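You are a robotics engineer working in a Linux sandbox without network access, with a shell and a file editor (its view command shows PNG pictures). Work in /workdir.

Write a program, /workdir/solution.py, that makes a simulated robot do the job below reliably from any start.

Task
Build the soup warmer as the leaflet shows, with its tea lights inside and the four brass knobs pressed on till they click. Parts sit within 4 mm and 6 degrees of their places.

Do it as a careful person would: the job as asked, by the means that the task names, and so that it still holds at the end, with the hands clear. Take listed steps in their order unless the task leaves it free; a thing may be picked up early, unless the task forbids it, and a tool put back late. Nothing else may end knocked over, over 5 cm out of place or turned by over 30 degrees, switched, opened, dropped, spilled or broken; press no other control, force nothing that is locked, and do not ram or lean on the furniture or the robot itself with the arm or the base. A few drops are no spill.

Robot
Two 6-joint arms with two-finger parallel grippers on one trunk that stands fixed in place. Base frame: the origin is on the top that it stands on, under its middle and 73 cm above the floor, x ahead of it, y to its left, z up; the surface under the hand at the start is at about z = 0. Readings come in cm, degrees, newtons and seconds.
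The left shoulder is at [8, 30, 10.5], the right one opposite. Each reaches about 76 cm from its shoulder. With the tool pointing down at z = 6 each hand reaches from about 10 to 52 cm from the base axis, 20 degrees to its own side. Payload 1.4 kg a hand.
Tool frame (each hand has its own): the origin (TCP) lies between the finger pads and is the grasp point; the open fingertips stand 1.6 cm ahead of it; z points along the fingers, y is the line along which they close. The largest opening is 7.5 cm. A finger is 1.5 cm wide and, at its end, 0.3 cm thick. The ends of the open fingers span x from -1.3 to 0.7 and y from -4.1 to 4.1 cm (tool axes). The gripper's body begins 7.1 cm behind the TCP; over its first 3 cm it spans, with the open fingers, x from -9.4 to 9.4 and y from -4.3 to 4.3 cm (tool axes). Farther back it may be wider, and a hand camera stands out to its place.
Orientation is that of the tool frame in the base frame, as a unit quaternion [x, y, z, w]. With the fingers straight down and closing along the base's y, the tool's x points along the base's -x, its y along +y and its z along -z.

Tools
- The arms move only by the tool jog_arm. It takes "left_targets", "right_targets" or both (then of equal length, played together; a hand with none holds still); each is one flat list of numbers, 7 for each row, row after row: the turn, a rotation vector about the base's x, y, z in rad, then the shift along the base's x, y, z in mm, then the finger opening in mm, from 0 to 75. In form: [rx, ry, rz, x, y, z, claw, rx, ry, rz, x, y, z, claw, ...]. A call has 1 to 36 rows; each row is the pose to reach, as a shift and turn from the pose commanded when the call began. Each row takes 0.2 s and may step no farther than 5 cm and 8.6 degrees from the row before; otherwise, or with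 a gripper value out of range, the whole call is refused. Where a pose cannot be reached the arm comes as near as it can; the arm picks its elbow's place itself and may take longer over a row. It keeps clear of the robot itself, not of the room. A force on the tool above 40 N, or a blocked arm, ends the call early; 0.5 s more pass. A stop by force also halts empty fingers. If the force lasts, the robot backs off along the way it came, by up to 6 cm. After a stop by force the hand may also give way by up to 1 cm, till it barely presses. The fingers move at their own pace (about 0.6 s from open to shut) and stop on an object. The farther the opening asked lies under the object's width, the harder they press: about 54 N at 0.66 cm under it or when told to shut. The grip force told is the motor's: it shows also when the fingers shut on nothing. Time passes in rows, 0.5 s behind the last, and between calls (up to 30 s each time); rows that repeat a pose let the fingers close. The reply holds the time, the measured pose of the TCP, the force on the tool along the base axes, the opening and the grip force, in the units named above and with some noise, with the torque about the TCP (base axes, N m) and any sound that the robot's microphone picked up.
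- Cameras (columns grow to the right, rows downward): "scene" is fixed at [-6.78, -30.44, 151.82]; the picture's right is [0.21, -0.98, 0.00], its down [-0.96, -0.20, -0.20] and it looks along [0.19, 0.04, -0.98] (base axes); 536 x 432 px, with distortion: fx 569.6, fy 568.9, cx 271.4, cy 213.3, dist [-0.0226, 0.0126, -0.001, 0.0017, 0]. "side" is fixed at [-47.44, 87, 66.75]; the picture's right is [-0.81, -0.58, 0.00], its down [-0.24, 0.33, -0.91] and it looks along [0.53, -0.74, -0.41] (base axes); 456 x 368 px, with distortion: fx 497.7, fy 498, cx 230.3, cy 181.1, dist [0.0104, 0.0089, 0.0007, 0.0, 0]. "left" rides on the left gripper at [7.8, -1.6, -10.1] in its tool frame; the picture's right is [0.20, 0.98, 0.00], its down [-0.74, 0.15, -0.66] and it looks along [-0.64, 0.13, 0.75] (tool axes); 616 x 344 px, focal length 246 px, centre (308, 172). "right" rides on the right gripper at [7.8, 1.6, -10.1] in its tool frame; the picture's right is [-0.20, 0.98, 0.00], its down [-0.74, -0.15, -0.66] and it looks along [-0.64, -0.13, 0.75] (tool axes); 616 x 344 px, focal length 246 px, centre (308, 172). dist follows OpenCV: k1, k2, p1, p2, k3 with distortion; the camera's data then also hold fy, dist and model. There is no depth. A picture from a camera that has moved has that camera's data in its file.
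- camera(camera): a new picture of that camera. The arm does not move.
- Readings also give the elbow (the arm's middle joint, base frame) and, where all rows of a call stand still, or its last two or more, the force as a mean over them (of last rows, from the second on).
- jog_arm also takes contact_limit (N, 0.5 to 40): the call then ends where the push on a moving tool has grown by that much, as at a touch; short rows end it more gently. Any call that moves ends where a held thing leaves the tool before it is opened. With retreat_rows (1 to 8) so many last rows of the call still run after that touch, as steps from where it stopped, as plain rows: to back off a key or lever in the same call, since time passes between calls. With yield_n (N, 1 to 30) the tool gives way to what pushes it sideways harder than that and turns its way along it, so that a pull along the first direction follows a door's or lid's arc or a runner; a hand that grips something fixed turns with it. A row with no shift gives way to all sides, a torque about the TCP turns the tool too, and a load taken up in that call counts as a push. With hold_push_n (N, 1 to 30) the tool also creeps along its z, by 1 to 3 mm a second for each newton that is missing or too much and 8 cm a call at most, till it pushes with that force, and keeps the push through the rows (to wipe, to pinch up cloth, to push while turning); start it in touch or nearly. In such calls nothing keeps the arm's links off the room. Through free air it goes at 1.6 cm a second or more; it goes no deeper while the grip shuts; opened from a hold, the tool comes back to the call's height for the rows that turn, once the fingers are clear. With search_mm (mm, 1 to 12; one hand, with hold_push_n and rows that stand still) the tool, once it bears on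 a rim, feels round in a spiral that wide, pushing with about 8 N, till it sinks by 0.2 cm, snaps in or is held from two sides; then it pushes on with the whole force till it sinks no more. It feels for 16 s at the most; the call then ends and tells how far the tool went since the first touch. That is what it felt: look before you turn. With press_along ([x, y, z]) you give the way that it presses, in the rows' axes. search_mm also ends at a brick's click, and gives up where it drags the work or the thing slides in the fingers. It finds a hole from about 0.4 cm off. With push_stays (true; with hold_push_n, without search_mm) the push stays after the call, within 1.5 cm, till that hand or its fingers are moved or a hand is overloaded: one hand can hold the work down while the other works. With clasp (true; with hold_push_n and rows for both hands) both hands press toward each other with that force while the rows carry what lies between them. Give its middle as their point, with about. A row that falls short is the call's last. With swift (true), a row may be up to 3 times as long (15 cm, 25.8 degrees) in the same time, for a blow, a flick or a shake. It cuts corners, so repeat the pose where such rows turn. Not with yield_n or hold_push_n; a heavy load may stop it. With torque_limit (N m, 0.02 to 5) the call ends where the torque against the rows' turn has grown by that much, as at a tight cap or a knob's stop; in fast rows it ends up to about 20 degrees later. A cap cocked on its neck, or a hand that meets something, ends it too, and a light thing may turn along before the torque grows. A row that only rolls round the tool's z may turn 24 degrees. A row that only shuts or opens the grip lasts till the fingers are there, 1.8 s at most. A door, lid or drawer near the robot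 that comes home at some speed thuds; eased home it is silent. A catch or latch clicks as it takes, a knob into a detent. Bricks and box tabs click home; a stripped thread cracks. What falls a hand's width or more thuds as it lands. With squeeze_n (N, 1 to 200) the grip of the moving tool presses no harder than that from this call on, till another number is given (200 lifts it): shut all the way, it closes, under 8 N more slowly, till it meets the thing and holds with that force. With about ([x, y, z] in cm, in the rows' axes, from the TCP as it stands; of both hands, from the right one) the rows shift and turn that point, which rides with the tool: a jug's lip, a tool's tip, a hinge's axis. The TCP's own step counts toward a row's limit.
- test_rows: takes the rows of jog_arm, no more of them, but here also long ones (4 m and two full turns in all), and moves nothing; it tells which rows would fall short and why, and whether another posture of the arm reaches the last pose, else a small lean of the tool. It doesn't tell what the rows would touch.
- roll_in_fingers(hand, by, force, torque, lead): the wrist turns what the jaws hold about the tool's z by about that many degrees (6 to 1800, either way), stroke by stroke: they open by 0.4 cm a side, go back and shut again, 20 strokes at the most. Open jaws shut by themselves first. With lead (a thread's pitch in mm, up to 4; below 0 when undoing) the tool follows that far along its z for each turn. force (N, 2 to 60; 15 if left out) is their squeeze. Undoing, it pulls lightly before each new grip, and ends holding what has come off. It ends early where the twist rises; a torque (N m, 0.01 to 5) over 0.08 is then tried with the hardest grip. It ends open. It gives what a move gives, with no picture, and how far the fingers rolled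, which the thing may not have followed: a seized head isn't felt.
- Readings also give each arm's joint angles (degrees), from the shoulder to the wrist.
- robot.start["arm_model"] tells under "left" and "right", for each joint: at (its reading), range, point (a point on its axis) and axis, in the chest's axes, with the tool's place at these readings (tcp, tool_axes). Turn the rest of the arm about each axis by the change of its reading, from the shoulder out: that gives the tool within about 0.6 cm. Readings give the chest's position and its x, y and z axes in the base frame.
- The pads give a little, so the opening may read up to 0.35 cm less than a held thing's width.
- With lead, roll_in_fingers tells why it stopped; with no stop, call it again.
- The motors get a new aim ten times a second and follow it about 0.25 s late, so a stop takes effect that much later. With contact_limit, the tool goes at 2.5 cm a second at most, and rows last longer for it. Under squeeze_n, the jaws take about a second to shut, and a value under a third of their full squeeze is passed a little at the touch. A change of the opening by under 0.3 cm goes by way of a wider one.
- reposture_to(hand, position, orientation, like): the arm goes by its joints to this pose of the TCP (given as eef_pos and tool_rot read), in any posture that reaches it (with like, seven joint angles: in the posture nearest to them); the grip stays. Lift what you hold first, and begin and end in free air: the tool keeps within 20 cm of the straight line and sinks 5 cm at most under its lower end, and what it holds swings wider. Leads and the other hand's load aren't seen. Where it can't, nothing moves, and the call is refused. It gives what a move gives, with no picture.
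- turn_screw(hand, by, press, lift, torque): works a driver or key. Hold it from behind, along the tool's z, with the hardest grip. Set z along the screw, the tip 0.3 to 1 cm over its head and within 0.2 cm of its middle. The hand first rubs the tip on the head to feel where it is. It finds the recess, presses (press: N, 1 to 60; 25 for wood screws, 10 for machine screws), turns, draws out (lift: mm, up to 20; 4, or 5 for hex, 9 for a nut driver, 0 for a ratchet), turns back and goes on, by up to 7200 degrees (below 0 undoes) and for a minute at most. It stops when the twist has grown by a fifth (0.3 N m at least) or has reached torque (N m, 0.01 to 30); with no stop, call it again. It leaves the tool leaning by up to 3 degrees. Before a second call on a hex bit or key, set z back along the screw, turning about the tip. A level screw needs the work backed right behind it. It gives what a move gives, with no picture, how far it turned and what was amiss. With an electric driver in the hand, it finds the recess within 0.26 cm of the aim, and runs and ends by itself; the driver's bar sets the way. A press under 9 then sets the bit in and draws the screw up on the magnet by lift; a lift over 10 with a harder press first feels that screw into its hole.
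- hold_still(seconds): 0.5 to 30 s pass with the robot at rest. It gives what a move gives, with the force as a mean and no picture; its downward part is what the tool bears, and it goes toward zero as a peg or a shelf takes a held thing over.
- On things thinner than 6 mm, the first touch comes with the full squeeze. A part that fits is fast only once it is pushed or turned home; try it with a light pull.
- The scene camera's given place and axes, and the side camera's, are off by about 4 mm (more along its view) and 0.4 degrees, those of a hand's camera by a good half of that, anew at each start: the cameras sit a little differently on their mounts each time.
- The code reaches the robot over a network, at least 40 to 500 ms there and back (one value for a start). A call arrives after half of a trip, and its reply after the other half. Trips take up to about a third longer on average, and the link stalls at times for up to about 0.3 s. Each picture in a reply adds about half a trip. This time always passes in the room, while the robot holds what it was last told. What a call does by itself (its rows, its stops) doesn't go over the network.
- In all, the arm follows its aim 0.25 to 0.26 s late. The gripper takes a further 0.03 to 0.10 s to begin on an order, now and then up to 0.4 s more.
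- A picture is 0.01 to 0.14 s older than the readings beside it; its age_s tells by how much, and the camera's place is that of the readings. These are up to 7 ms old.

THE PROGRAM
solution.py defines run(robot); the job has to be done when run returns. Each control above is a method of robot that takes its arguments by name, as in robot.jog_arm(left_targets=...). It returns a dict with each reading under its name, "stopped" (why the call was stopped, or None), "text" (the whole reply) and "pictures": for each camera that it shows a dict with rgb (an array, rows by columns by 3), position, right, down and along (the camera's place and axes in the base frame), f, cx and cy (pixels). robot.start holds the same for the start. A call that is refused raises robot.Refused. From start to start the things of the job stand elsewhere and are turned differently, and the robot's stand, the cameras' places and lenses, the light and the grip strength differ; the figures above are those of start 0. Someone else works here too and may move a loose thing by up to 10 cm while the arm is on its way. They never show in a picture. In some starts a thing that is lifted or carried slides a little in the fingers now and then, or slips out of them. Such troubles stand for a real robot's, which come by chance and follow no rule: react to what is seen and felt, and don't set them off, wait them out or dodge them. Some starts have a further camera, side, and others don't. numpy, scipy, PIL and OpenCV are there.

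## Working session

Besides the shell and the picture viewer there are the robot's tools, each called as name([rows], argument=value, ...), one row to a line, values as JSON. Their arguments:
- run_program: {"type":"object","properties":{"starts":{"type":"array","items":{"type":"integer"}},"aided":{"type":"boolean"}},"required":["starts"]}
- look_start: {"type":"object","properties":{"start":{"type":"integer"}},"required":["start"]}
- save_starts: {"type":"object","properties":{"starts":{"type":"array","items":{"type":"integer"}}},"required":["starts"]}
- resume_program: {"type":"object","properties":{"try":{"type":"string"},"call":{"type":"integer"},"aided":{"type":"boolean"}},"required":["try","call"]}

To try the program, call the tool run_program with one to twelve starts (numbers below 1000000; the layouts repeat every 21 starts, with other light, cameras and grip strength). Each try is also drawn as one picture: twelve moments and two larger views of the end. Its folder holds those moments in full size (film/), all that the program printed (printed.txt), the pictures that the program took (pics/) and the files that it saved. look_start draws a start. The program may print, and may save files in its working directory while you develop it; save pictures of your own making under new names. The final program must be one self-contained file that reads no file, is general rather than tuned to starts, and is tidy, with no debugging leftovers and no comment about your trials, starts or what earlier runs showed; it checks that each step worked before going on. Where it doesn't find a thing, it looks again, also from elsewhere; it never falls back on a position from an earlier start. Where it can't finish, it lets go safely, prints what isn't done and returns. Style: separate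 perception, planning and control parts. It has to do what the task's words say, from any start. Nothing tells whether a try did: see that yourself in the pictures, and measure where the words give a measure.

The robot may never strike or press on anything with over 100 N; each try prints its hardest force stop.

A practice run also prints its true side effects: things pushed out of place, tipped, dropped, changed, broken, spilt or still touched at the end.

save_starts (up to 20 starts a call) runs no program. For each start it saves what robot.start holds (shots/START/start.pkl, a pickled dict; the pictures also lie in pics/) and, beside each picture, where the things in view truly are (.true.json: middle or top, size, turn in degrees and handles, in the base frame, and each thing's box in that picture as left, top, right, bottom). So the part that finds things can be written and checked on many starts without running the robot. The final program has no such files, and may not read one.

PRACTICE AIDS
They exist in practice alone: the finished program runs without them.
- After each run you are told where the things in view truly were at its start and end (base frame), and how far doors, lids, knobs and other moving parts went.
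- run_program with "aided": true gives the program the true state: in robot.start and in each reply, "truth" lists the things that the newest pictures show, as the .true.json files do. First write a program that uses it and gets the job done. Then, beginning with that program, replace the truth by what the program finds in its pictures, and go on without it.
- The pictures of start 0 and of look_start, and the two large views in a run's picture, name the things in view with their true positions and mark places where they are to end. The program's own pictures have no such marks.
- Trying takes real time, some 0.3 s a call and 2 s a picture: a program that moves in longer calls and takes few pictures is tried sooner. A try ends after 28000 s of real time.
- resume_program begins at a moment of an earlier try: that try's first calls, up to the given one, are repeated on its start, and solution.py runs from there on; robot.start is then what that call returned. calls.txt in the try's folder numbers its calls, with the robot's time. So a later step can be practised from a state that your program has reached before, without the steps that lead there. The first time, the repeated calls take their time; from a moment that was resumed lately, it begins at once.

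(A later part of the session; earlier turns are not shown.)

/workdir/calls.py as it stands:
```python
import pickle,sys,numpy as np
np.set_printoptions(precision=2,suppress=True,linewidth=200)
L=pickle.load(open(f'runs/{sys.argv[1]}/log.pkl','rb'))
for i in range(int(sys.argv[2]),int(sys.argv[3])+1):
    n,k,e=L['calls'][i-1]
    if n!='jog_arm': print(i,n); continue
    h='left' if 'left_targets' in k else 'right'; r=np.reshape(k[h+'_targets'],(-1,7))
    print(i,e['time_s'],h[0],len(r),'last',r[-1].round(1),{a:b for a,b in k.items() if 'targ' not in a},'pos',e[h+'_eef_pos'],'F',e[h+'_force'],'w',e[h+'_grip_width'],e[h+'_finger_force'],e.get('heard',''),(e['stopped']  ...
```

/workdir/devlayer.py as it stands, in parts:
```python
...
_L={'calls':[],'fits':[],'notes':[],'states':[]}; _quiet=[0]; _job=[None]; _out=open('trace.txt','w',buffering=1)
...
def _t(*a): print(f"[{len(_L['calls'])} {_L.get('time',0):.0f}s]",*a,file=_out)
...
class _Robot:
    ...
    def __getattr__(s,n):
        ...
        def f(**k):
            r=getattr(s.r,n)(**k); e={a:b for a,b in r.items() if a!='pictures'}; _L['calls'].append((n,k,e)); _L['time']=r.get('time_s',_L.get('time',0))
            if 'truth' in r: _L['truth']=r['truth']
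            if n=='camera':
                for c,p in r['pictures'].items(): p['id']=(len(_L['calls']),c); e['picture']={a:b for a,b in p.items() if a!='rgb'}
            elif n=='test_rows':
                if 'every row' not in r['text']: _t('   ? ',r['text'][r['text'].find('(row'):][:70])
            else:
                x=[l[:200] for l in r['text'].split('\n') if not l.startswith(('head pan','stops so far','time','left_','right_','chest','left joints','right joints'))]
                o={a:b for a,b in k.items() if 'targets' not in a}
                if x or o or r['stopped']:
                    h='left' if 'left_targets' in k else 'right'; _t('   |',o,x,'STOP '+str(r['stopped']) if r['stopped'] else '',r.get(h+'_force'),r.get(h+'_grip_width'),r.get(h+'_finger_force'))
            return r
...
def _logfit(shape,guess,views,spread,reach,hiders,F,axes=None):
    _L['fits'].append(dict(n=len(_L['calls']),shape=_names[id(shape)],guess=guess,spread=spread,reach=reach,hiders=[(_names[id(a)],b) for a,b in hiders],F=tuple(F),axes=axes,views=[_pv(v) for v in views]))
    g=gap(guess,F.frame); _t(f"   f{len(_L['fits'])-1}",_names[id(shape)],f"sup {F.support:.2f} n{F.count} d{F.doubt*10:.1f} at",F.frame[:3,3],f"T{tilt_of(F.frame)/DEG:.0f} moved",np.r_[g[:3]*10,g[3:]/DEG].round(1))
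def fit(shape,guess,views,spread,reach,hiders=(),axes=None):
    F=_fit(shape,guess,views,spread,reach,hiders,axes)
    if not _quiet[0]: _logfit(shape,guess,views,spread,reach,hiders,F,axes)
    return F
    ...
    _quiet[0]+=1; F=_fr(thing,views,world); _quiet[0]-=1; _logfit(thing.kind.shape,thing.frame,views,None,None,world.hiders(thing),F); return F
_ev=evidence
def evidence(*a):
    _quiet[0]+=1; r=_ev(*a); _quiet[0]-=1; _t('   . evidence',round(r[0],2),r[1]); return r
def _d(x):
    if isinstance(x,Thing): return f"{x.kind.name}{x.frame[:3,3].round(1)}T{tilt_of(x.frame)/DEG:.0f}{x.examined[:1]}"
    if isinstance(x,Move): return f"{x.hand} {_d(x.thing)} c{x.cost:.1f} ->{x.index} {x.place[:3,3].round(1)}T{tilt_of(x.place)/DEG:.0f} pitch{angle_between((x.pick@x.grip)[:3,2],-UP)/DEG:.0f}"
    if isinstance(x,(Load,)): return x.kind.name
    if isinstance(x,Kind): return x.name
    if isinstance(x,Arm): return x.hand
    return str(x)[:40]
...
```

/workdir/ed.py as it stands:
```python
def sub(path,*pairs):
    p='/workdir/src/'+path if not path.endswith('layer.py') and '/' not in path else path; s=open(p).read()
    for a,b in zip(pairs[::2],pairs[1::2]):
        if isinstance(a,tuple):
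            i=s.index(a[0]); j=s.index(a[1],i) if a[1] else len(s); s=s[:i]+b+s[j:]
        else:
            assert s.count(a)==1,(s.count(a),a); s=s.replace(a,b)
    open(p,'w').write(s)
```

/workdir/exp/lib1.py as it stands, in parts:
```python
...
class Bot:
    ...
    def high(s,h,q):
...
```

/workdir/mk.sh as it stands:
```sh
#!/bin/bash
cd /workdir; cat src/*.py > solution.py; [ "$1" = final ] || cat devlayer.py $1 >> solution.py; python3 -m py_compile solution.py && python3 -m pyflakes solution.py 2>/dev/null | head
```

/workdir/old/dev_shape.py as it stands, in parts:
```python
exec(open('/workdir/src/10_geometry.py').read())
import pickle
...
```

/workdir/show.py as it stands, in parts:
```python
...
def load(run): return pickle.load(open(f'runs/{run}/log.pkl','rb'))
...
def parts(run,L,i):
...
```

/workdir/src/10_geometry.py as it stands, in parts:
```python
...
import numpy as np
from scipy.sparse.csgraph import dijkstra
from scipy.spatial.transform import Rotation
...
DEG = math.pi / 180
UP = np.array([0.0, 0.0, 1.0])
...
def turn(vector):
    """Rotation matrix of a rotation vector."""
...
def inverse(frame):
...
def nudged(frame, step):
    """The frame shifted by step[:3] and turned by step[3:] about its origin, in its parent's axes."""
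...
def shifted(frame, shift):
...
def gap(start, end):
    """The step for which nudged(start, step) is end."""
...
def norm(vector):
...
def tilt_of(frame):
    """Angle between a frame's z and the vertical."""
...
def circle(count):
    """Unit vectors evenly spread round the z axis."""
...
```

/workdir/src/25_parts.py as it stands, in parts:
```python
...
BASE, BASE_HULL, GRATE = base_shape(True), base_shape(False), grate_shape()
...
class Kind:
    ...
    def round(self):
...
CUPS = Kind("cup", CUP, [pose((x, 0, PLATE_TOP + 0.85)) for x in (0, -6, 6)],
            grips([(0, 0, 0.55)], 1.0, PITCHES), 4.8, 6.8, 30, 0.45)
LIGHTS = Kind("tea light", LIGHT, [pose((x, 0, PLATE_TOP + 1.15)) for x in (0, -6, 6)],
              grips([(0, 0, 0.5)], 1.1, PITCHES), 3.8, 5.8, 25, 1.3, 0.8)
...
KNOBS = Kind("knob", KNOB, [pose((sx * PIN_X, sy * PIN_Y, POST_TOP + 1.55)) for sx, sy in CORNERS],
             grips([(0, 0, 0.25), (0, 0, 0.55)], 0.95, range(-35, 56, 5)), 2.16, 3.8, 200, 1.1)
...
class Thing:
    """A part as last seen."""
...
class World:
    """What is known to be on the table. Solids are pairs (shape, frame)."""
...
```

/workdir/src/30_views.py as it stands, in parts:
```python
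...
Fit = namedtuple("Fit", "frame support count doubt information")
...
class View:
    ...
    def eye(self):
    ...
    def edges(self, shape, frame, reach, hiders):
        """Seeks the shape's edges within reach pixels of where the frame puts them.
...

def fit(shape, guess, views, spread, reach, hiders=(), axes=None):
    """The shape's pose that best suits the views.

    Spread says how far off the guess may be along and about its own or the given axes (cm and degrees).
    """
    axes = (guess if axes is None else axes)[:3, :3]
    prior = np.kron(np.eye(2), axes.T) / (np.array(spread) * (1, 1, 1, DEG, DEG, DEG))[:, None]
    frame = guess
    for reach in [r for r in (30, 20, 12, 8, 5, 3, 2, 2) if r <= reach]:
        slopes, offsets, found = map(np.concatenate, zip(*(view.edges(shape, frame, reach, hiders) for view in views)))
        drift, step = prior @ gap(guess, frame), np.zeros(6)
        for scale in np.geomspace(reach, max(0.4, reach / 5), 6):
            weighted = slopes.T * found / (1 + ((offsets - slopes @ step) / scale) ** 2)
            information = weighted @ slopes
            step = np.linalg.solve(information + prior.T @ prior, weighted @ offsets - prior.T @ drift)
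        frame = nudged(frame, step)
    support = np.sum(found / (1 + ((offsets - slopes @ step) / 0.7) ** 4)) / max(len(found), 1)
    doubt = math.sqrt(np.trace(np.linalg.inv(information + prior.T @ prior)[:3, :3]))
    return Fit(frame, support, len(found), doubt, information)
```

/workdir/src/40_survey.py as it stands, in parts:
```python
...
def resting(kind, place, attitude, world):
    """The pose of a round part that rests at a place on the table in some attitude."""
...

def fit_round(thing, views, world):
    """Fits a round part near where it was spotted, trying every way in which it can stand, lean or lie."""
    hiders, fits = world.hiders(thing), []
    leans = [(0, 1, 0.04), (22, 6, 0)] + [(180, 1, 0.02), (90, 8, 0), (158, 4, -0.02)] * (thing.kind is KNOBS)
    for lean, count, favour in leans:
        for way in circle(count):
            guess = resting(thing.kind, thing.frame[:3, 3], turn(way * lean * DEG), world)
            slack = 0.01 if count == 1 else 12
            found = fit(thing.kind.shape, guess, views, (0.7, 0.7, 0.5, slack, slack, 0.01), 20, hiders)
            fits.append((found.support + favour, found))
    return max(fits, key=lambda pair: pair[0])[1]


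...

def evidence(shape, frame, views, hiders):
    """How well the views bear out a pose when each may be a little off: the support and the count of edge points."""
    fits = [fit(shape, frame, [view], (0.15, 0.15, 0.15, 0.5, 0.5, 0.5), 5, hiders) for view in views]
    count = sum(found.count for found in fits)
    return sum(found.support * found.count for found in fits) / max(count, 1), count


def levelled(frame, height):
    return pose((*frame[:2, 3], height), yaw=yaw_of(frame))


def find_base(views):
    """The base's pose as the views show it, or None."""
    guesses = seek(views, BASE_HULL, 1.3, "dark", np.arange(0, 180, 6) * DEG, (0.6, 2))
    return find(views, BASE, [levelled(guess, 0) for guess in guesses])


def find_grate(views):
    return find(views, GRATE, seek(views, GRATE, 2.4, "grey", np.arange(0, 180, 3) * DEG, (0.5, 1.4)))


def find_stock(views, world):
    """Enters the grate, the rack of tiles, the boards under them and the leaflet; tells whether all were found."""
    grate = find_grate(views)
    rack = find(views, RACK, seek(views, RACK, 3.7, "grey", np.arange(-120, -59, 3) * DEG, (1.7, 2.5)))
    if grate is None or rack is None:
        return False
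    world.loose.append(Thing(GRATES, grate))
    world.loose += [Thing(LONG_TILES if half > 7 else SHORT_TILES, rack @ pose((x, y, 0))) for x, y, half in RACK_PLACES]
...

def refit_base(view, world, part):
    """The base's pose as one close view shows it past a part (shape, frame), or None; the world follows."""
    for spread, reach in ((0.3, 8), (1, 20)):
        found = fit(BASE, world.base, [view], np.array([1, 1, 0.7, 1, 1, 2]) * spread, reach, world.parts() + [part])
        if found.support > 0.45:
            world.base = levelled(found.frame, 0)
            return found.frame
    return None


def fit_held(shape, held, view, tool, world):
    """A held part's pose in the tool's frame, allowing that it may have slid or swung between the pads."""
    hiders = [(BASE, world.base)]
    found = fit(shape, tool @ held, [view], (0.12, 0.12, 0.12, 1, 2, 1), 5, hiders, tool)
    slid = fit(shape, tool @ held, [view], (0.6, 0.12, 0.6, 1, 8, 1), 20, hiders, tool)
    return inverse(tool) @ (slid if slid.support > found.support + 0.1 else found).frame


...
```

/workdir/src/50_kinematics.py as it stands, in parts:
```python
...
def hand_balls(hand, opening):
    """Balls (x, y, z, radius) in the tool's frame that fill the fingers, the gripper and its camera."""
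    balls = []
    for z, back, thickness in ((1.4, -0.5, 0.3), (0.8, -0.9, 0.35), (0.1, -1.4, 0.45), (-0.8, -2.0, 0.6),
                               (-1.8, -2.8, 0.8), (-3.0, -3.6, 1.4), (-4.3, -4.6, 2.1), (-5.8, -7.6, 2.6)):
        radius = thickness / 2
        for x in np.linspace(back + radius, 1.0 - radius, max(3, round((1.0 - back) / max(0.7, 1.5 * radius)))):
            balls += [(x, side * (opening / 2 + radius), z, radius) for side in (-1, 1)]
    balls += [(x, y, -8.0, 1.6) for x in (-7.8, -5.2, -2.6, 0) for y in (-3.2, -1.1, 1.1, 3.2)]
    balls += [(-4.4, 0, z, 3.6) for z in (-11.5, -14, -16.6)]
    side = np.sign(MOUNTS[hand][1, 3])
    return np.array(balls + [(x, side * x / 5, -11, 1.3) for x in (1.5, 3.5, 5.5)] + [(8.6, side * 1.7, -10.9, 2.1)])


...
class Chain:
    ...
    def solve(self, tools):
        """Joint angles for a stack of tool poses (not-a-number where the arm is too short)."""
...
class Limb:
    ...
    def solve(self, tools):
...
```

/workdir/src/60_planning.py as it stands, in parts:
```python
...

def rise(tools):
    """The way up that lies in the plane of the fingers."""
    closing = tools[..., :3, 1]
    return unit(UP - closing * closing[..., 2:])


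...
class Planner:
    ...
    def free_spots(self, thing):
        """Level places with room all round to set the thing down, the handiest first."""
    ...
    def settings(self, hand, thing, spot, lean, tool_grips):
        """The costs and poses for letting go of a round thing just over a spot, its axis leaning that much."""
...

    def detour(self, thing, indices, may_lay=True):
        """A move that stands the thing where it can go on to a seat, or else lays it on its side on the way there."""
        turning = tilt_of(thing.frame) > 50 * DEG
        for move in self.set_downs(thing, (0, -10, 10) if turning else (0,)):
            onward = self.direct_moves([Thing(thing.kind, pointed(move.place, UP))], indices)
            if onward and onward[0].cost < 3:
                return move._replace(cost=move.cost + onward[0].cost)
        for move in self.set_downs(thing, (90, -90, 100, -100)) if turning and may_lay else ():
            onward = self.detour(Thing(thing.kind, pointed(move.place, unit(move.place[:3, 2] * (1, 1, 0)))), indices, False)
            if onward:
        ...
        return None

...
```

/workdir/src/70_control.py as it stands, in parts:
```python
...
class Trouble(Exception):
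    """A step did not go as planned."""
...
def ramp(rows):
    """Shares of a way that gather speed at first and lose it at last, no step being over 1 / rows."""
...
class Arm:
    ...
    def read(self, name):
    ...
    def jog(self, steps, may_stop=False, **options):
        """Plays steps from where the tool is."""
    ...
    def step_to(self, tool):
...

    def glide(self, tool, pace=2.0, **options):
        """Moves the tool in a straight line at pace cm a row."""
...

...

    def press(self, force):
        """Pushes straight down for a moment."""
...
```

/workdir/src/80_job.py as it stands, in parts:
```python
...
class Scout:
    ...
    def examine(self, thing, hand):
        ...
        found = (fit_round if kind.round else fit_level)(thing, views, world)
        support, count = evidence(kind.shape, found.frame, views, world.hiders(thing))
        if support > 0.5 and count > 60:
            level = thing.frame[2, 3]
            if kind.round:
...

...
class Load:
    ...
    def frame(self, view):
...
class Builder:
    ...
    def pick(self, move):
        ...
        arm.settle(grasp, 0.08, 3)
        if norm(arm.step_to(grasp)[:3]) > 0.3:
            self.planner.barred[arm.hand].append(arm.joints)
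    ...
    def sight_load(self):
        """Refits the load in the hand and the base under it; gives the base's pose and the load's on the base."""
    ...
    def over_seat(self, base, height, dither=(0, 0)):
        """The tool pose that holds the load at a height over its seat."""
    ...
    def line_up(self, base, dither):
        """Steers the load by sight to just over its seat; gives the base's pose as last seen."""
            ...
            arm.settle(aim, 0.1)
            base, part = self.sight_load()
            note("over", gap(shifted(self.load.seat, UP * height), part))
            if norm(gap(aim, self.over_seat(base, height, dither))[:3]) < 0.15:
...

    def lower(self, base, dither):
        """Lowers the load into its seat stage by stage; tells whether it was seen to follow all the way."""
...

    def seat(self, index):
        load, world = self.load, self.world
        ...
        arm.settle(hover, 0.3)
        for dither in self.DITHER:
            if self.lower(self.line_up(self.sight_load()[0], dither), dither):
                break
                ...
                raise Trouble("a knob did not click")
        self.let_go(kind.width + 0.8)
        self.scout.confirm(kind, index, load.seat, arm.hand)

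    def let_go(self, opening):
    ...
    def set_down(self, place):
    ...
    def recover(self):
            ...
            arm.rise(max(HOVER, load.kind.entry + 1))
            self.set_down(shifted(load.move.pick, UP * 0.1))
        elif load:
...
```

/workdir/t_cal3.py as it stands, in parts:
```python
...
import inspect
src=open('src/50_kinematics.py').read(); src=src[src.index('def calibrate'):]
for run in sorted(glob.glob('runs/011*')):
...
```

```bash
cd /workdir; python3 calls.py 015_start0 593 602; grep -E '^\[(59[0-9]|600) ' runs/015_start0/trace.txt | grep -v ' f[0-9]' | cut -c1-330; python3 calls.py 015_start0 160 166; python3 calls.py 015_start4 553 563
```

```text
593 878.0 r 1 last [ 0.   0.   0.   0.2  0.7 -0.1  0. ] {} pos [35.25, -9.25, 12.31] F [0.9, 0.9, 0.1] w 2.07 53.7  
594 878.9 r 1 last [-0.  -0.  -0.   0.6  0.4  0.2  0. ] {} pos [35.28, -9.29, 12.3] F [0.2, -0.2, -0.8] w 2.07 54.1  
595 880.9 r 6 last [-0.  -0.  -0.   0.3  1.  -9.7  0. ] {} pos [35.31, -9.16, 11.46] F [0.3, 0.2, 0.5] w 2.07 54.0  
596 camera
597 883.0 r 4 last [-0.   0.  -0.  -0.2 -0.  -7.2  0. ] {} pos [35.34, -9.15, 10.88] F [-2.4, -2.0, 0.6] w 2.07 54.2  
598 camera
599 886.2 r 10 last [0. 0. 0. 0. 0. 0. 0.] {'hold_push_n': 22, 'press_along': [0, 0, -1]} pos [35.23, -9.14, 10.63] F [-0.8, -0.4, 18.3] w 2.07 53.9 snap 
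600 887.6 r 1 last [ 0.   0.   0.   0.   0.   0.  29.6] {} pos [35.2, -9.21, 10.41] F [1.2, 1.3, 0.4] w 2.96 0.0  stopped in row 1 (right hand): the force on the to
601 889.2 r 4 last [-0.   0.  -0.  -0.2 -1.1 40.  29.6] {} pos [35.25, -9.15, 14.19] F [-1.1, -1.3, -1.0] w 2.96 0.1  
602 camera
[590 874s]    . over [-1.4 -1.  -0.4  0.  -0.  -0.2]
[596 881s]    . in [-0.4 -0.5  5.7 -0.2 -0.3  0.1] 0.4 0.57
[598 883s]    . in [ 0.3 -0.4  0.4 -0.2 -0.2 -0.4] -0.15 0.04
[599 886s]    | {'hold_push_n': 22, 'press_along': [0, 0, -1]} ['heard: snap']  [-0.8, -0.4, 18.3] 2.07 53.9
[600 888s]    | {} ['stopped in row 1 (right hand): the force on the tool passed its limit at 40 N (the readings are from after the stop); the commanded pose is now the measured one'] STOP stopped in row 1 (right hand): the force on the tool passed its limit at 40 N (the readings are from after the stop); the commanded pose is n
160 camera
161 276.4 r 1 last [-0.  -0.  -0.   1.3  2.  -6.5 58. ] {} pos [27.97, 7.02, 6.7] F [-2.9, -6.0, -1.7] w 5.83 0.1  
162 278.1 r 4 last [  0.   -0.    0.    1.1   1.2 -26.7  58. ] {} pos [28.14, 7.2, 4.24] F [4.9, 7.2, 1.9] w 5.83 0.0  
163 279.1 r 1 last [-0.   0.   0.  -0.6 -0.6 -4.1 58. ] {} pos [28.17, 7.03, 3.62] F [-5.6, -6.5, -1.3] w 5.83 0.0  
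164 280.3 r 1 last [ 0.   0.   0.  -0.9  1.1  2.1 58. ] {} pos [28.08, 7.31, 3.91] F [5.1, 6.4, 1.9] w 5.83 0.0  
165 281.2 r 1 last [-0.   0.  -0.   0.  -1.7 -0.8 58. ] {} pos [28.03, 6.92, 3.49] F [-3.4, -5.8, -1.2] w 5.83 0.1  
166 283.0 r 4 last [-0.   0.  -0.  -0.2 -0.9 35.  58. ] {} pos [28.13, 6.87, 6.85] F [-4.4, -8.3, -3.2] w 5.83 0.2  
553 835.8 r 1 last [-0.   0.   0.  -4.8 -5.1 -0.6  0. ] {} pos [28.0, -18.64, 11.54] F [4.1, 1.5, 27.9] w 1.96 60.2  
554 836.7 r 1 last [-0.   0.   0.  -4.7 -4.8 -0.9  0. ] {} pos [27.97, -18.74, 11.52] F [2.7, 3.2, 28.8] w 1.96 59.4  
555 837.7 r 1 last [-0.   0.   0.  -4.4 -3.8 -0.7  0. ] {} pos [27.85, -18.75, 11.33] F [2.6, 1.9, 27.3] w 1.96 60.0  
556 838.7 r 1 last [-0.   0.   0.  -3.2 -3.7  1.2  0. ] {} pos [27.9, -18.85, 11.46] F [4.3, 4.1, 28.5] w 1.96 60.1  
557 camera
558 840.2 r 1 last [-0.   0.   0.  -6.1 -4.2 -2.   0. ] {} pos [27.73, -18.84, 11.44] F [5.2, 4.0, 28.2] w 1.96 59.7  
559 841.3 r 1 last [-0.   0.   0.  -4.4 -4.3 -1.8  0. ] {} pos [27.71, -18.92, 11.3] F [3.3, 4.2, 30.6] w 1.96 60.0  
560 842.2 r 1 last [-0.   0.   0.  -4.2 -3.5 -0.4  0. ] {} pos [27.67, -18.95, 11.28] F [4.1, 5.1, 32.2] w 1.96 60.0  
561 843.3 r 1 last [-0.   0.   0.  -3.8 -3.2 -0.2  0. ] {} pos [27.64, -18.98, 11.32] F [6.7, 5.4, 35.4] w 1.96 59.6  
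562 844.7 r 6 last [ -0.    0.    0.   -3.5  -2.8 -10.6   0. ] {} pos [28.21, -18.46, 12.07] F [-0.2, 1.2, 3.5] w 1.96 59.6  stopped in row 4 (right hand): the force on the to
563 846.3 r 4 last [-0.  -0.  -0.   0.5 -1.9 34.9  0. ] {} pos [27.59, -19.0, 14.56] F [-2.5, -0.1, -3.6] w 1.96 60.2  
```

```bash
cd /workdir; python3 - <<'EOF'
import pickle,glob,numpy as np
L=pickle.load(open('runs/015_start0/log.pkl','rb'))
for n in (599,600): print([l for l in L['calls'][n-1][2]['text'].split('\n') if not l.startswith('left')], list(L['calls'][n-1][2]))
EOF
grep -h -B0 -A1 search_mm runs/0{0,1}*/trace.txt | cut -c1-260 | head -30
```

```text
['time_s: 886.2', 'right_eef_pos: [35.23, -9.14, 10.63]', 'right_tool_rot: [-0.247, 0.96, 0.034, 0.125]', 'right_force: [-0.8, -0.4, 18.3]', 'right_mean force: [1.46, 0.88, 15.35]', 'right_ft_torque: [-0.22, 0.23, -0.03]', 'right_grip_width: 2.07', 'right_finger_force: 53.9', 'right_joint angles: [35.5, 14.9, 0.0, 91.2, 59.1, 91.5, 6.5]', 'right_elbow: [13.14, -24.85, 36.14]', "right joints allow a turn about the tool's z of: [110.0, -130.0]", 'chest position: [-0.0, -0.02, 10.52]', 'chest axes: [[1.0, 0.0, 0.0002], [0.0, 1.0, -0.0001], [-0.0002, 0.0001, 1.0]]', 'heard: snap'] ['stopped', 'text', 'time_s', 'left_eef_pos', 'left_tool_rot', 'left_force', 'left_mean force', 'left_ft_torque', 'left_grip_width', 'left_finger_force', 'left_joint angles', 'left_elbow', 'right_eef_pos', 'right_tool_rot', 'right_force', 'right_mean force', 'right_ft_torque', 'right_grip_width', 'right_finger_force', 'right_joint angles', 'right_elbow', "right joints allow a turn about the tool's z of", 'chest position', 'chest axes', 'heard', 'truth']
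['time_s: 887.6', 'right_eef_pos: [35.2, -9.21, 10.41]', 'right_tool_rot: [-0.247, 0.961, 0.032, 0.122]', 'right_force: [1.2, 1.3, 0.4]', 'right_mean force: [-1.62, -1.38, 15.99]', 'right_ft_torque: [0.0, -0.02, 0.0]', 'right_grip_width: 2.96', 'right_finger_force: 0.0', 'right_joint angles: [35.5, 15.1, 0.0, 91.4, 59.1, 91.7, 6.4]', 'right_elbow: [13.21, -24.62, 35.69]', "right joints allow a turn about the tool's z of: [110.0, -130.0]", 'chest position: [-0.0, -0.02, 10.52]', 'chest axes: [[1.0, 0.0, 0.0], [0.0, 1.0, 0.0], [0.0, 0.0, 1.0]]', 'stops so far: 1, the hardest at 40 N', 'stopped in row 1 (right hand): the force on the tool passed its limit at 40 N (the readings are from after the stop); the commanded pose is now the measured one'] ['stopped', 'text', 'time_s', 'left_eef_pos', 'left_tool_rot', 'left_force', 'left_mean force', 'left_ft_torque', 'left_grip_width', 'left_finger_force', 'left_joint angles', 'left_elbow', 'right_eef_pos', 'right_tool_rot', 'right_force', 'right_mean force', 'right_ft_torque', 'right_grip_width', 'right_finger_force', 'right_joint angles', 'right_elbow', "right joints allow a turn about the tool's z of", 'chest position', 'chest axes', 'stops so far', 'stopped in row 1 (right hand)', 'truth']
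[543 937s]    | {'hold_push_n': 25, 'search_mm': 3, 'press_along': [0, 0, -1]} ['the right tool went since the first touch: [-0.09, 0.04, 0.05]', 'stopped in row 10 (right hand): it sank and bears again, or is held from two sides; the commanded pose is now the
[544 937s]    f168 KNOB sup 0.84 n50 d0.9 at [ 27.3  -19.7    9.48] T1 moved [ 0.1 -0.   0.  -0.1  0.4 -0. ]
--
[628 1084s]    | {'hold_push_n': 25, 'search_mm': 3, 'press_along': [0, 0, -1]} ['the right tool went since the first touch: [0.0, -0.04, -0.08]', 'heard: snap', 'stopped in row 10 (right hand): it sank and bears again, or is held from two sides; the commanded
[629 1084s]    f189 KNOB sup 0.98 n51 d0.8 at [ 38.42 -19.66   9.33] T0 moved [ 0.1 -0.  -0.1 -0.   0.8  0. ]
--
[677 1168s]    | {'hold_push_n': 25, 'search_mm': 3, 'press_along': [0, 0, -1]} ['the right tool went since the first touch: [-0.06, -0.12, -0.1]', 'stopped in row 10 (right hand): it sank and bears again, or is held from two sides; the commanded pose is now t
[678 1168s]    f205 KNOB sup 0.63 n49 d0.9 at [27.64  0.28  9.46] T4 moved [-0.1 -0.3 -0.2  0.9  1.9  0.1]
```

```bash
cd /workdir; export OMP_NUM_THREADS=1; python3 - <<'EOF'
from ed import sub
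sub('40_survey.py',('def fit_round(','def levelled('),'''def evidence(shape, frame, views, hiders):
    """A pose with the support that the views give it when each of them may be a little off."""
    fits = [fit(shape, frame, [view], (0.2, 0.2, 0.2, 0.5, 0.5, 0.5), 8, hiders) for view in views]
    count = sum(found.count for found in fits)
    return Fit(frame, sum(found.support * found.count for found in fits) / max(count, 1), count, None, None)


def fit_round(thing, views, world):
    """Fits a round part near where it was spotted, trying every way in which it can stand, lean or lie."""
    kind, hiders, place, fits = thing.kind, world.hiders(thing), thing.frame[:3, 3], []
    at_a_step = np.ptp(world.ground(place + circle(12) * (kind.shape.high[0] + 1))) > 0
    for lean, ways in [(0, 1), (22, 6)] + [(180, 1), (90, 8), (158, 4)] * (kind is KNOBS):
        slack = 0.01 if ways == 1 else 12
        found = max((fit(kind.shape, resting(kind, place, turn(way * lean * DEG), world), views,
                         (0.7, 0.7, 0.5, slack, slack, 0.01), 20, hiders) for way in circle(ways)), key=lambda one: one.support)
        found = evidence(kind.shape, found.frame, views, hiders)
        fits.append((found.support - (0 if lean % 90 == 0 else 0.04 if at_a_step else 0.15), found))
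    return max(fits, key=lambda pair: pair[0])[1]


def fit_level(thing, views, world):
    """Fits a tile or the grate, which rests level near where it was seen."""
    shape, hiders = thing.kind.shape, world.hiders(thing)
    rough = fit(shape, thing.frame, views, (1.5, 1.5, 0.01, 0.01, 0.01, 3), 20, hiders)
    return evidence(shape, fit(shape, rough.frame, views, (0.3, 0.3, 0.3, 0.3, 0.3, 1), 5, hiders).frame, views, hiders)


''',('def refit_base(','def fit_held('),'''def refit_base(view, world, part):
    """The base's pose as one close view shows it past a part (shape, frame), or None if the view belies it."""
    for spread, reach in ((0.3, 8), (1, 20)):
        found = fit(BASE, world.base, [view], np.array([1, 1, 0.7, 1, 1, 2]) * spread, reach, world.parts() + [part])
        if found.support > 0.45 or found.count < 20:
            if found.doubt < 0.12:
                world.base = levelled(found.frame, 0)
            return found.frame
    return None


''')
sub('80_job.py','''        support, count = evidence(kind.shape, found.frame, views, world.hiders(thing))
        if support > 0.5 and count > 60:
''','''        if found.support > 0.5 and found.count > 60:
''')
sub('devlayer.py',"r=_ev(*a); _quiet[0]-=1; _t('   . evidence',round(r[0],2),r[1]); return r","r=_ev(*a); _quiet[0]-=1; _quiet[0] or _t('   . evidence',round(r[1],2),r[2]); return r",
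"n{F.count} d{F.doubt*10:.1f} at","n{F.count} d{(F.doubt or 0)*10:.1f} at")
EOF
./mk.sh
cat > t_exam.py <<'EOF'
exec(open('show.py').read())
TN={'CUP':'candle cup','LIGHT':'tea light','KNOB':'brass corner knob'}; KK={'CUP':CUPS,'LIGHT':LIGHTS,'KNOB':KNOBS}
class W:
    def __init__(s,H,w): s.H=H; s.boards=w['boards']; s.base=w['base']
    hiders=lambda s,t:s.H
    ground=World.ground
res=[]; seen={}
for run in sorted(r for p in sys.argv[1].split(',') for r in glob.glob(f'runs/{p}*')):
    run=run[5:]; L=load(run); nf=0
    for i,f in enumerate(L['fits']):
        if f['reach'] is None and f['shape']==sys.argv[2]:
            T=[t for c in L['calls'][max(0,f['n']-3):f['n']] for t in c[2].get('truth',[]) if t['name']==TN[f['shape']] and norm(np.array(t['centre'][:2])-f['guess'][:2,3])<2.6]
            key=(run,tuple(np.round(T[-1]['centre'])) if T else None); seen[key]=seen.get(key,0)+1
            if seen[key]>4: continue
            _,S,V,H=parts(run,L,i); F=fit_round(Thing(KK[f['shape']],f['guess']),V,W(H,[s for s in L['states'] if s[0]<=f['n']][-1][2]))
            res.append((bool(T),round(float(F.support),2),F.count,round(tilt_of(F.frame)/DEG),T[-1]['tilt'] if T else None,run[:3]+'/'+run[9:],i))
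print('true',[r[1:] for r in sorted(r for r in res if r[0])][:5],len([r for r in res if r[0]])); print('wrong tilt',[r[1:] for r in res if r[0] and abs(r[3]-r[4])>7]); print('false',[r[1:] for r in sorted((r for r in res if not r[0]),reverse=True)][:5])
EOF
(python3 t_exam.py 011,015 KNOB > /tmp/a.txt &  (python3 t_exam.py 011,015 LIGHT;python3 t_exam.py 011,015 CUP) > /tmp/b.txt; wait); cat /tmp/a.txt /tmp/b.txt
```

```text
true [(0.1, 188, 107, 180, '015/2', 643), (0.43, 198, 0, 34, '015/2', 527), (0.49, 160, 51, 34, '015/2', 533), (0.51, 202, 30, 38, '015/2', 552), (0.57, 200, 36, 38, '015/2', 558)] 38
wrong tilt [(0.43, 198, 0, 34, '015/2', 527), (0.49, 160, 51, 34, '015/2', 533), (0.51, 202, 30, 38, '015/2', 552), (0.1, 188, 107, 180, '015/2', 643)]
false []
true [(0.62, 160, 0, 0, '011/10', 174), (0.64, 160, 0, 0, '011/10', 111), (0.7, 160, 0, 0, '011/1', 142), (0.7, 160, 0, 0, '011/8', 101), (0.75, 160, 0, 0, '011/8', 105)] 30
wrong tilt []
false [(0.56, 46, 74, None, '011/12', 99), (0.45, 99, 42, None, '011/2', 173), (0.43, 156, 65, None, '011/1', 124), (0.38, 80, 42, None, '011/5', 79), (0.37, 54, 0, None, '011/2', 170)]
true [(0.67, 374, 0, 0, '011/0', 53), (0.68, 374, 0, 0, '011/13', 36), (0.69, 374, 0, 0, '011/1', 36), (0.71, 374, 0, 0, '015/0', 42), (0.77, 374, 0, 0, '015/2', 46)] 45
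wrong tilt []
false [(0.24, 374, 0, None, '015/2', 26)]
```

```bash
cd /workdir; export OMP_NUM_THREADS=1; python3 show.py 015_start2 643 527 533 552 r=45 s=4 c=4; grep -B3 -A3 ' f643 ' runs/015_start2/trace.txt | cut -c1-160
```

```text
[1310 1598s] examine knob[ 20.4 -45.8   1.5]T36r right
[1316 1604s]    f641 BOARD sup 0.00 n0 d4.3 at [33.55 30.24  0.  ] T0 moved [0. 0. 0. 0. 0. 0.]
[1316 1604s]    f642 BOARD sup 0.61 n148 d0.4 at [ 33.   -30.92  -0.21] T0 moved [ 1.8 -0.5 -2.1  0.   0.   0. ]
[1316 1604s]    f643 KNOB sup 0.07 n198 d1.0 at [ 20.49 -45.86   0.56] T0 moved [  1.   -0.4  -9.8 -29.9 -24.9  72. ]
[1316 1604s]    . evidence 0.07 198
[1316 1604s] miss knob
[1316 1604s]    -> truth [21.0, -48.2, 0.9] y-178.0 T180 knob[ 20.7 -48.8   0.8]T0
```

View /workdir/v/a.png

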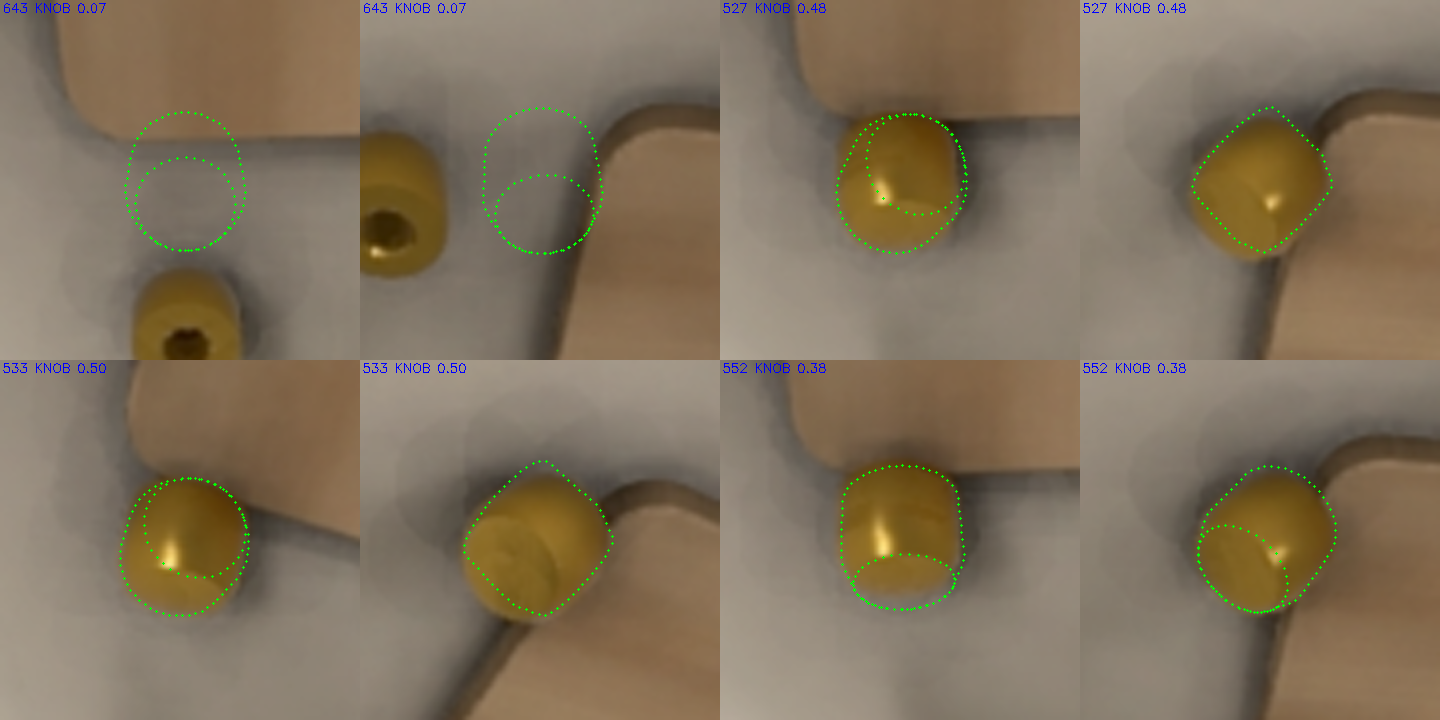

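```bash
cd /workdir; export OMP_NUM_THREADS=1; python3 - <<'EOF'
from ed import sub
sub('10_geometry.py','from scipy.sparse.csgraph','from scipy.linalg import block_diag\nfrom scipy.sparse.csgraph')
sub('30_views.py',('def fit(shape',None),'''def fit(shape, guess, views, spread, reach, hiders=(), axes=None):
    """The shape's pose that best suits the views, each of several views being allowed a small shift of its own.

    Spread says how far off the guess may be along and about its own or the given axes (cm and degrees).
    """
    axes = (guess if axes is None else axes)[:3, :3]
    prior = block_diag(np.kron(np.eye(2), axes.T) / (np.array(spread) * (1, 1, 1, DEG, DEG, DEG))[:, None],
                       np.eye(3 * len(views)) / (0.12 if len(views) > 1 else 0.001))
    frame, shifts = guess, np.zeros((len(views), 3))
    for reach in [r for r in (30, 20, 12, 8, 5, 3, 2, 2) if r <= reach]:
        slopes, offsets, found = zip(*(view.edges(shape, shifted(frame, shift), reach, hiders) for view, shift in zip(views, shifts)))
        slopes = np.hstack([np.vstack(slopes), block_diag(*(part[:, :3] for part in slopes))])
        offsets, found = np.concatenate(offsets), np.concatenate(found)
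        drift, step = prior @ np.r_[gap(guess, frame), shifts.ravel()], np.zeros(len(prior))
        for scale in np.geomspace(reach, max(0.4, reach / 5), 6):
            weighted = slopes.T * found / (1 + ((offsets - slopes @ step) / scale) ** 2)
            information = weighted @ slopes
            step = np.linalg.solve(information + prior.T @ prior, weighted @ offsets - prior.T @ drift)
        frame, shifts = nudged(frame, step[:6]), shifts + step[6:].reshape(-1, 3)
    support = np.sum(found / (1 + ((offsets - slopes @ step) / 0.7) ** 4)) / max(len(found), 1)
    doubt = math.sqrt(np.trace(np.linalg.inv(information + prior.T @ prior)[:3, :3]))
    return Fit(frame, support, len(found), doubt, information[:6, :6])


''')
sub('40_survey.py',('def evidence(','def levelled('),'''def fit_round(thing, views, world):
    """Fits a round part near where it was spotted, trying every way in which it can stand, lean or lie."""
    kind, hiders, place, fits = thing.kind, world.hiders(thing), thing.frame[:3, 3], []
    at_a_step = np.ptp(world.ground(place + circle(12) * (kind.shape.high[0] + 1))) > 0
    for lean, ways in [(0, 1), (22, 6)] + [(180, 1), (90, 8), (158, 4)] * (kind is KNOBS):
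        slack, handicap = 0.01 if ways == 1 else 12, 0 if lean % 90 == 0 else 0.04 if at_a_step else 0.15
        for way in circle(ways):
            guess = resting(kind, place, turn(way * lean * DEG), world)
            found = fit(kind.shape, guess, views, (0.7, 0.7, 0.5, slack, slack, 0.01), 20, hiders)
            fits.append((found.support - handicap, found))
    return max(fits, key=lambda pair: pair[0])[1]


def fit_level(thing, views, world):
    """Fits a tile or the grate, which rests level near where it was seen."""
    shape, hiders = thing.kind.shape, world.hiders(thing)
    rough = fit(shape, thing.frame, views, (1.5, 1.5, 0.01, 0.01, 0.01, 3), 20, hiders)
    return fit(shape, rough.frame, views, (0.3, 0.3, 0.3, 0.3, 0.3, 1), 5, hiders)


''')
sub('devlayer.py',('_ev=evidence','def _d(x)'),'')
EOF
./mk.sh
(python3 t_exam.py 011,015 KNOB > /tmp/a.txt &  (python3 t_exam.py 011,015 LIGHT;python3 t_exam.py 011,015 CUP) > /tmp/b.txt; wait); cat /tmp/a.txt /tmp/b.txt
```

```text
true [(0.23, 159, 95, 180, '015/2', 643), (0.6, 201, 33, 34, '015/2', 527), (0.61, 201, 39, 38, '015/2', 552), (0.62, 200, 33, 34, '015/2', 533), (0.62, 201, 32, 32, '015/4', 453)] 38
wrong tilt [(0.23, 159, 95, 180, '015/2', 643)]
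false []
true [(0.64, 160, 0, 0, '011/10', 111), (0.65, 160, 0, 0, '011/10', 174), (0.72, 160, 0, 0, '011/1', 142), (0.72, 160, 0, 0, '011/8', 101), (0.76, 160, 0, 0, '011/8', 109)] 30
wrong tilt []
false [(0.43, 160, 70, None, '011/1', 124), (0.42, 61, 0, None, '011/2', 170), (0.41, 98, 75, None, '011/12', 99), (0.4, 104, 43, None, '011/2', 173), (0.36, 153, 17, None, '011/1', 127)]
true [(0.64, 374, 0, 0, '015/0', 42), (0.67, 374, 0, 0, '011/0', 53), (0.71, 374, 4, 0, '011/1', 36), (0.77, 374, 0, 0, '011/5', 22), (0.78, 374, 0, 0, '011/1', 53)] 45
wrong tilt []
false [(0.41, 374, 0, None, '015/2', 26)]
```

```bash
cd /workdir; for d in runs/011_* runs/015_*; do echo $d $(ls $d/pics | wc -l) $(wc -l < $d/calls.txt) $(stat -c %y $d/pics/$(ls $d/pics | head -1) | cut -c12-19) $(stat -c %y $d/trace.txt | cut -c12-19) $(stat -c %y $d/film.png | cut -c12-19) $(tail -1 $d/trace.txt | cut -c1-14); done; python3 - <<'EOF'
import pickle,glob,collections
c=collections.Counter()
for f in glob.glob('runs/01[15]*/log.pkl'):
    for n,k,e in pickle.load(open(f,'rb'))['calls']:
        if 'heard' in e or 'heard' in e['text']: c[n,e.get('heard')]+=1
print(c)
EOF
```

```text
runs/011_start0 98 162 00:00:00 21:06:52 00:00:00
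runs/011_start1 330 505 00:00:00 21:28:43 00:00:00
runs/011_start10 354 614 00:00:00 21:28:17 00:00:00
runs/011_start12 256 434 00:00:00 21:19:12 00:00:00
runs/011_start13 320 483 00:00:00 21:24:00 00:00:00
runs/011_start2 334 577 00:00:00 21:26:21 00:00:00
runs/011_start3 100 187 00:00:00 21:06:16 00:00:00
runs/011_start4 76 120 00:00:00 21:04:17 00:00:00
runs/011_start5 204 265 00:00:00 21:14:59 00:00:00
runs/011_start8 348 956 00:00:00 21:34:29 00:00:00
runs/015_start0 332 642 00:00:00 00:21:39 00:00:00 [640 947s]
runs/015_start2 662 1319 00:00:00 00:41:22 00:00:00 [1319 1611s]
runs/015_start4 778 1677 00:00:00 01:02:31 00:00:00 [1677 2400s]
Counter({('jog_arm', 'snap'): 11, ('jog_arm', 'pop'): 1})
```

```bash
cd /workdir; export OMP_NUM_THREADS=1; python3 - <<'EOF'
from ed import sub
sub('50_kinematics.py','((1.4, -0.5, 0.3), (0.8, -0.9, 0.35), (0.1, -1.4, 0.45),','((1.4, -0.75, 0.3), (0.8, -1.15, 0.35), (0.1, -1.5, 0.45),')
sub('70_control.py',('    def glide(','    def rise('),'''    def slide(self, step, pace=2.0, **options):
        """Moves the tool by a step in a straight line, at pace cm a row."""
        rows = max(norm(step[:3]) / pace, norm(step[3:]) / self.ROW_TURN)
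        self.jog(ramp(min(rows, 34))[:, None] * step if rows > 1 else [step], **options)

    def glide(self, tool, pace=2.0, **options):
        self.slide(self.step_to(tool), pace, **options)

    def settle(self, tool, tolerance=0.06, tries=4):
        """Works the tool onto a pose against the joints' friction and sag, but not against what blocks it."""
        last = np.zeros(6)
        for _ in range(tries):
            step = self.step_to(tool)
            if max(norm(step[:3] * (1, 1, 0.5)), 8 * norm(step[3:])) < tolerance:
                break
            if step[2] < 0.1 and norm(step[:3]) > max(0.3, 5 * norm((step - last)[:3])):
                self.slide(-last)
                break
            last = step * (0.6 if step[:3] @ last[:3] < 0 else 1)
            self.slide(last)

''',('    def press(',None),'''    def press(self, force, **options):
        """Pushes straight down for a moment."""
        self.jog([np.zeros(6)] * 10, may_stop=True, hold_push_n=force, press_along=[0, 0, -1], **options)


''')
sub('80_job.py','''        if norm(arm.step_to(grasp)[:3]) > 0.3:''','''        if norm(arm.step_to(grasp)[:3]) > 0.55:''',
'''            base, part = self.sight_load()
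            foot, dither =''','''            if arm.clicked and kind is KNOBS:
                break
            base, part = self.sight_load()
            foot, dither =''',
('        for dither in self.DITHER:\n','        self.let_go(kind.width'),'''        for dither in self.DITHER[:4 if kind is KNOBS else None]:
            entered = self.lower(self.line_up(self.sight_load()[0], dither), dither)
            if self.click_on(entered) if kind is KNOBS else entered:
                break
            arm.settle(self.over_seat(world.base, kind.entry + 0.8), 0.3)
        else:
            raise Trouble(f"a {kind.name} does not go into its seat")
''','''    def seat(self, index):''','''    def click_on(self, entered):
        """Presses a knob down, feeling for its pin first if it has not entered; tells whether it clicked."""
        arm = self.load.arm
        if not entered:
            arm.press(20, search_mm=3)
            entered = arm.clicked or (inverse(self.load.seat) @ self.sight_load()[1])[2, 3] < 0.6
        for force in (20, 28):
            if entered and not arm.clicked:
                arm.press(force)
                arm.press(2)
        return arm.clicked

    def seat(self, index):''',
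'''            self.set_down(shifted(load.move.pick, UP * 0.1))''','''            self.set_down(self.planner.refuge(load.move, inverse(load.held)))''')
sub('60_planning.py','''    def detour(self''','''    def refuge(self, move, grip):
        """Where to set down a part whose move is given up: upright on a free spot if it is round, else where it lay."""
        for spot in self.free_spots(move.thing)[:10] if move.thing.kind.round else ():
            costs, places = self.settings(move.hand, move.thing, spot, 0, grip[None])
            if np.isfinite(costs[0]):
                return places[0]
        return shifted(move.pick, UP * 0.1)

    def detour(self''')
sub('devlayer.py',"            r=getattr(s.r,n)(**k);","            if len(_L['calls'])>=1100: raise RuntimeError('call cap')\n            r=getattr(s.r,n)(**k);")
EOF
./mk.sh
```

```text
(no output)
```

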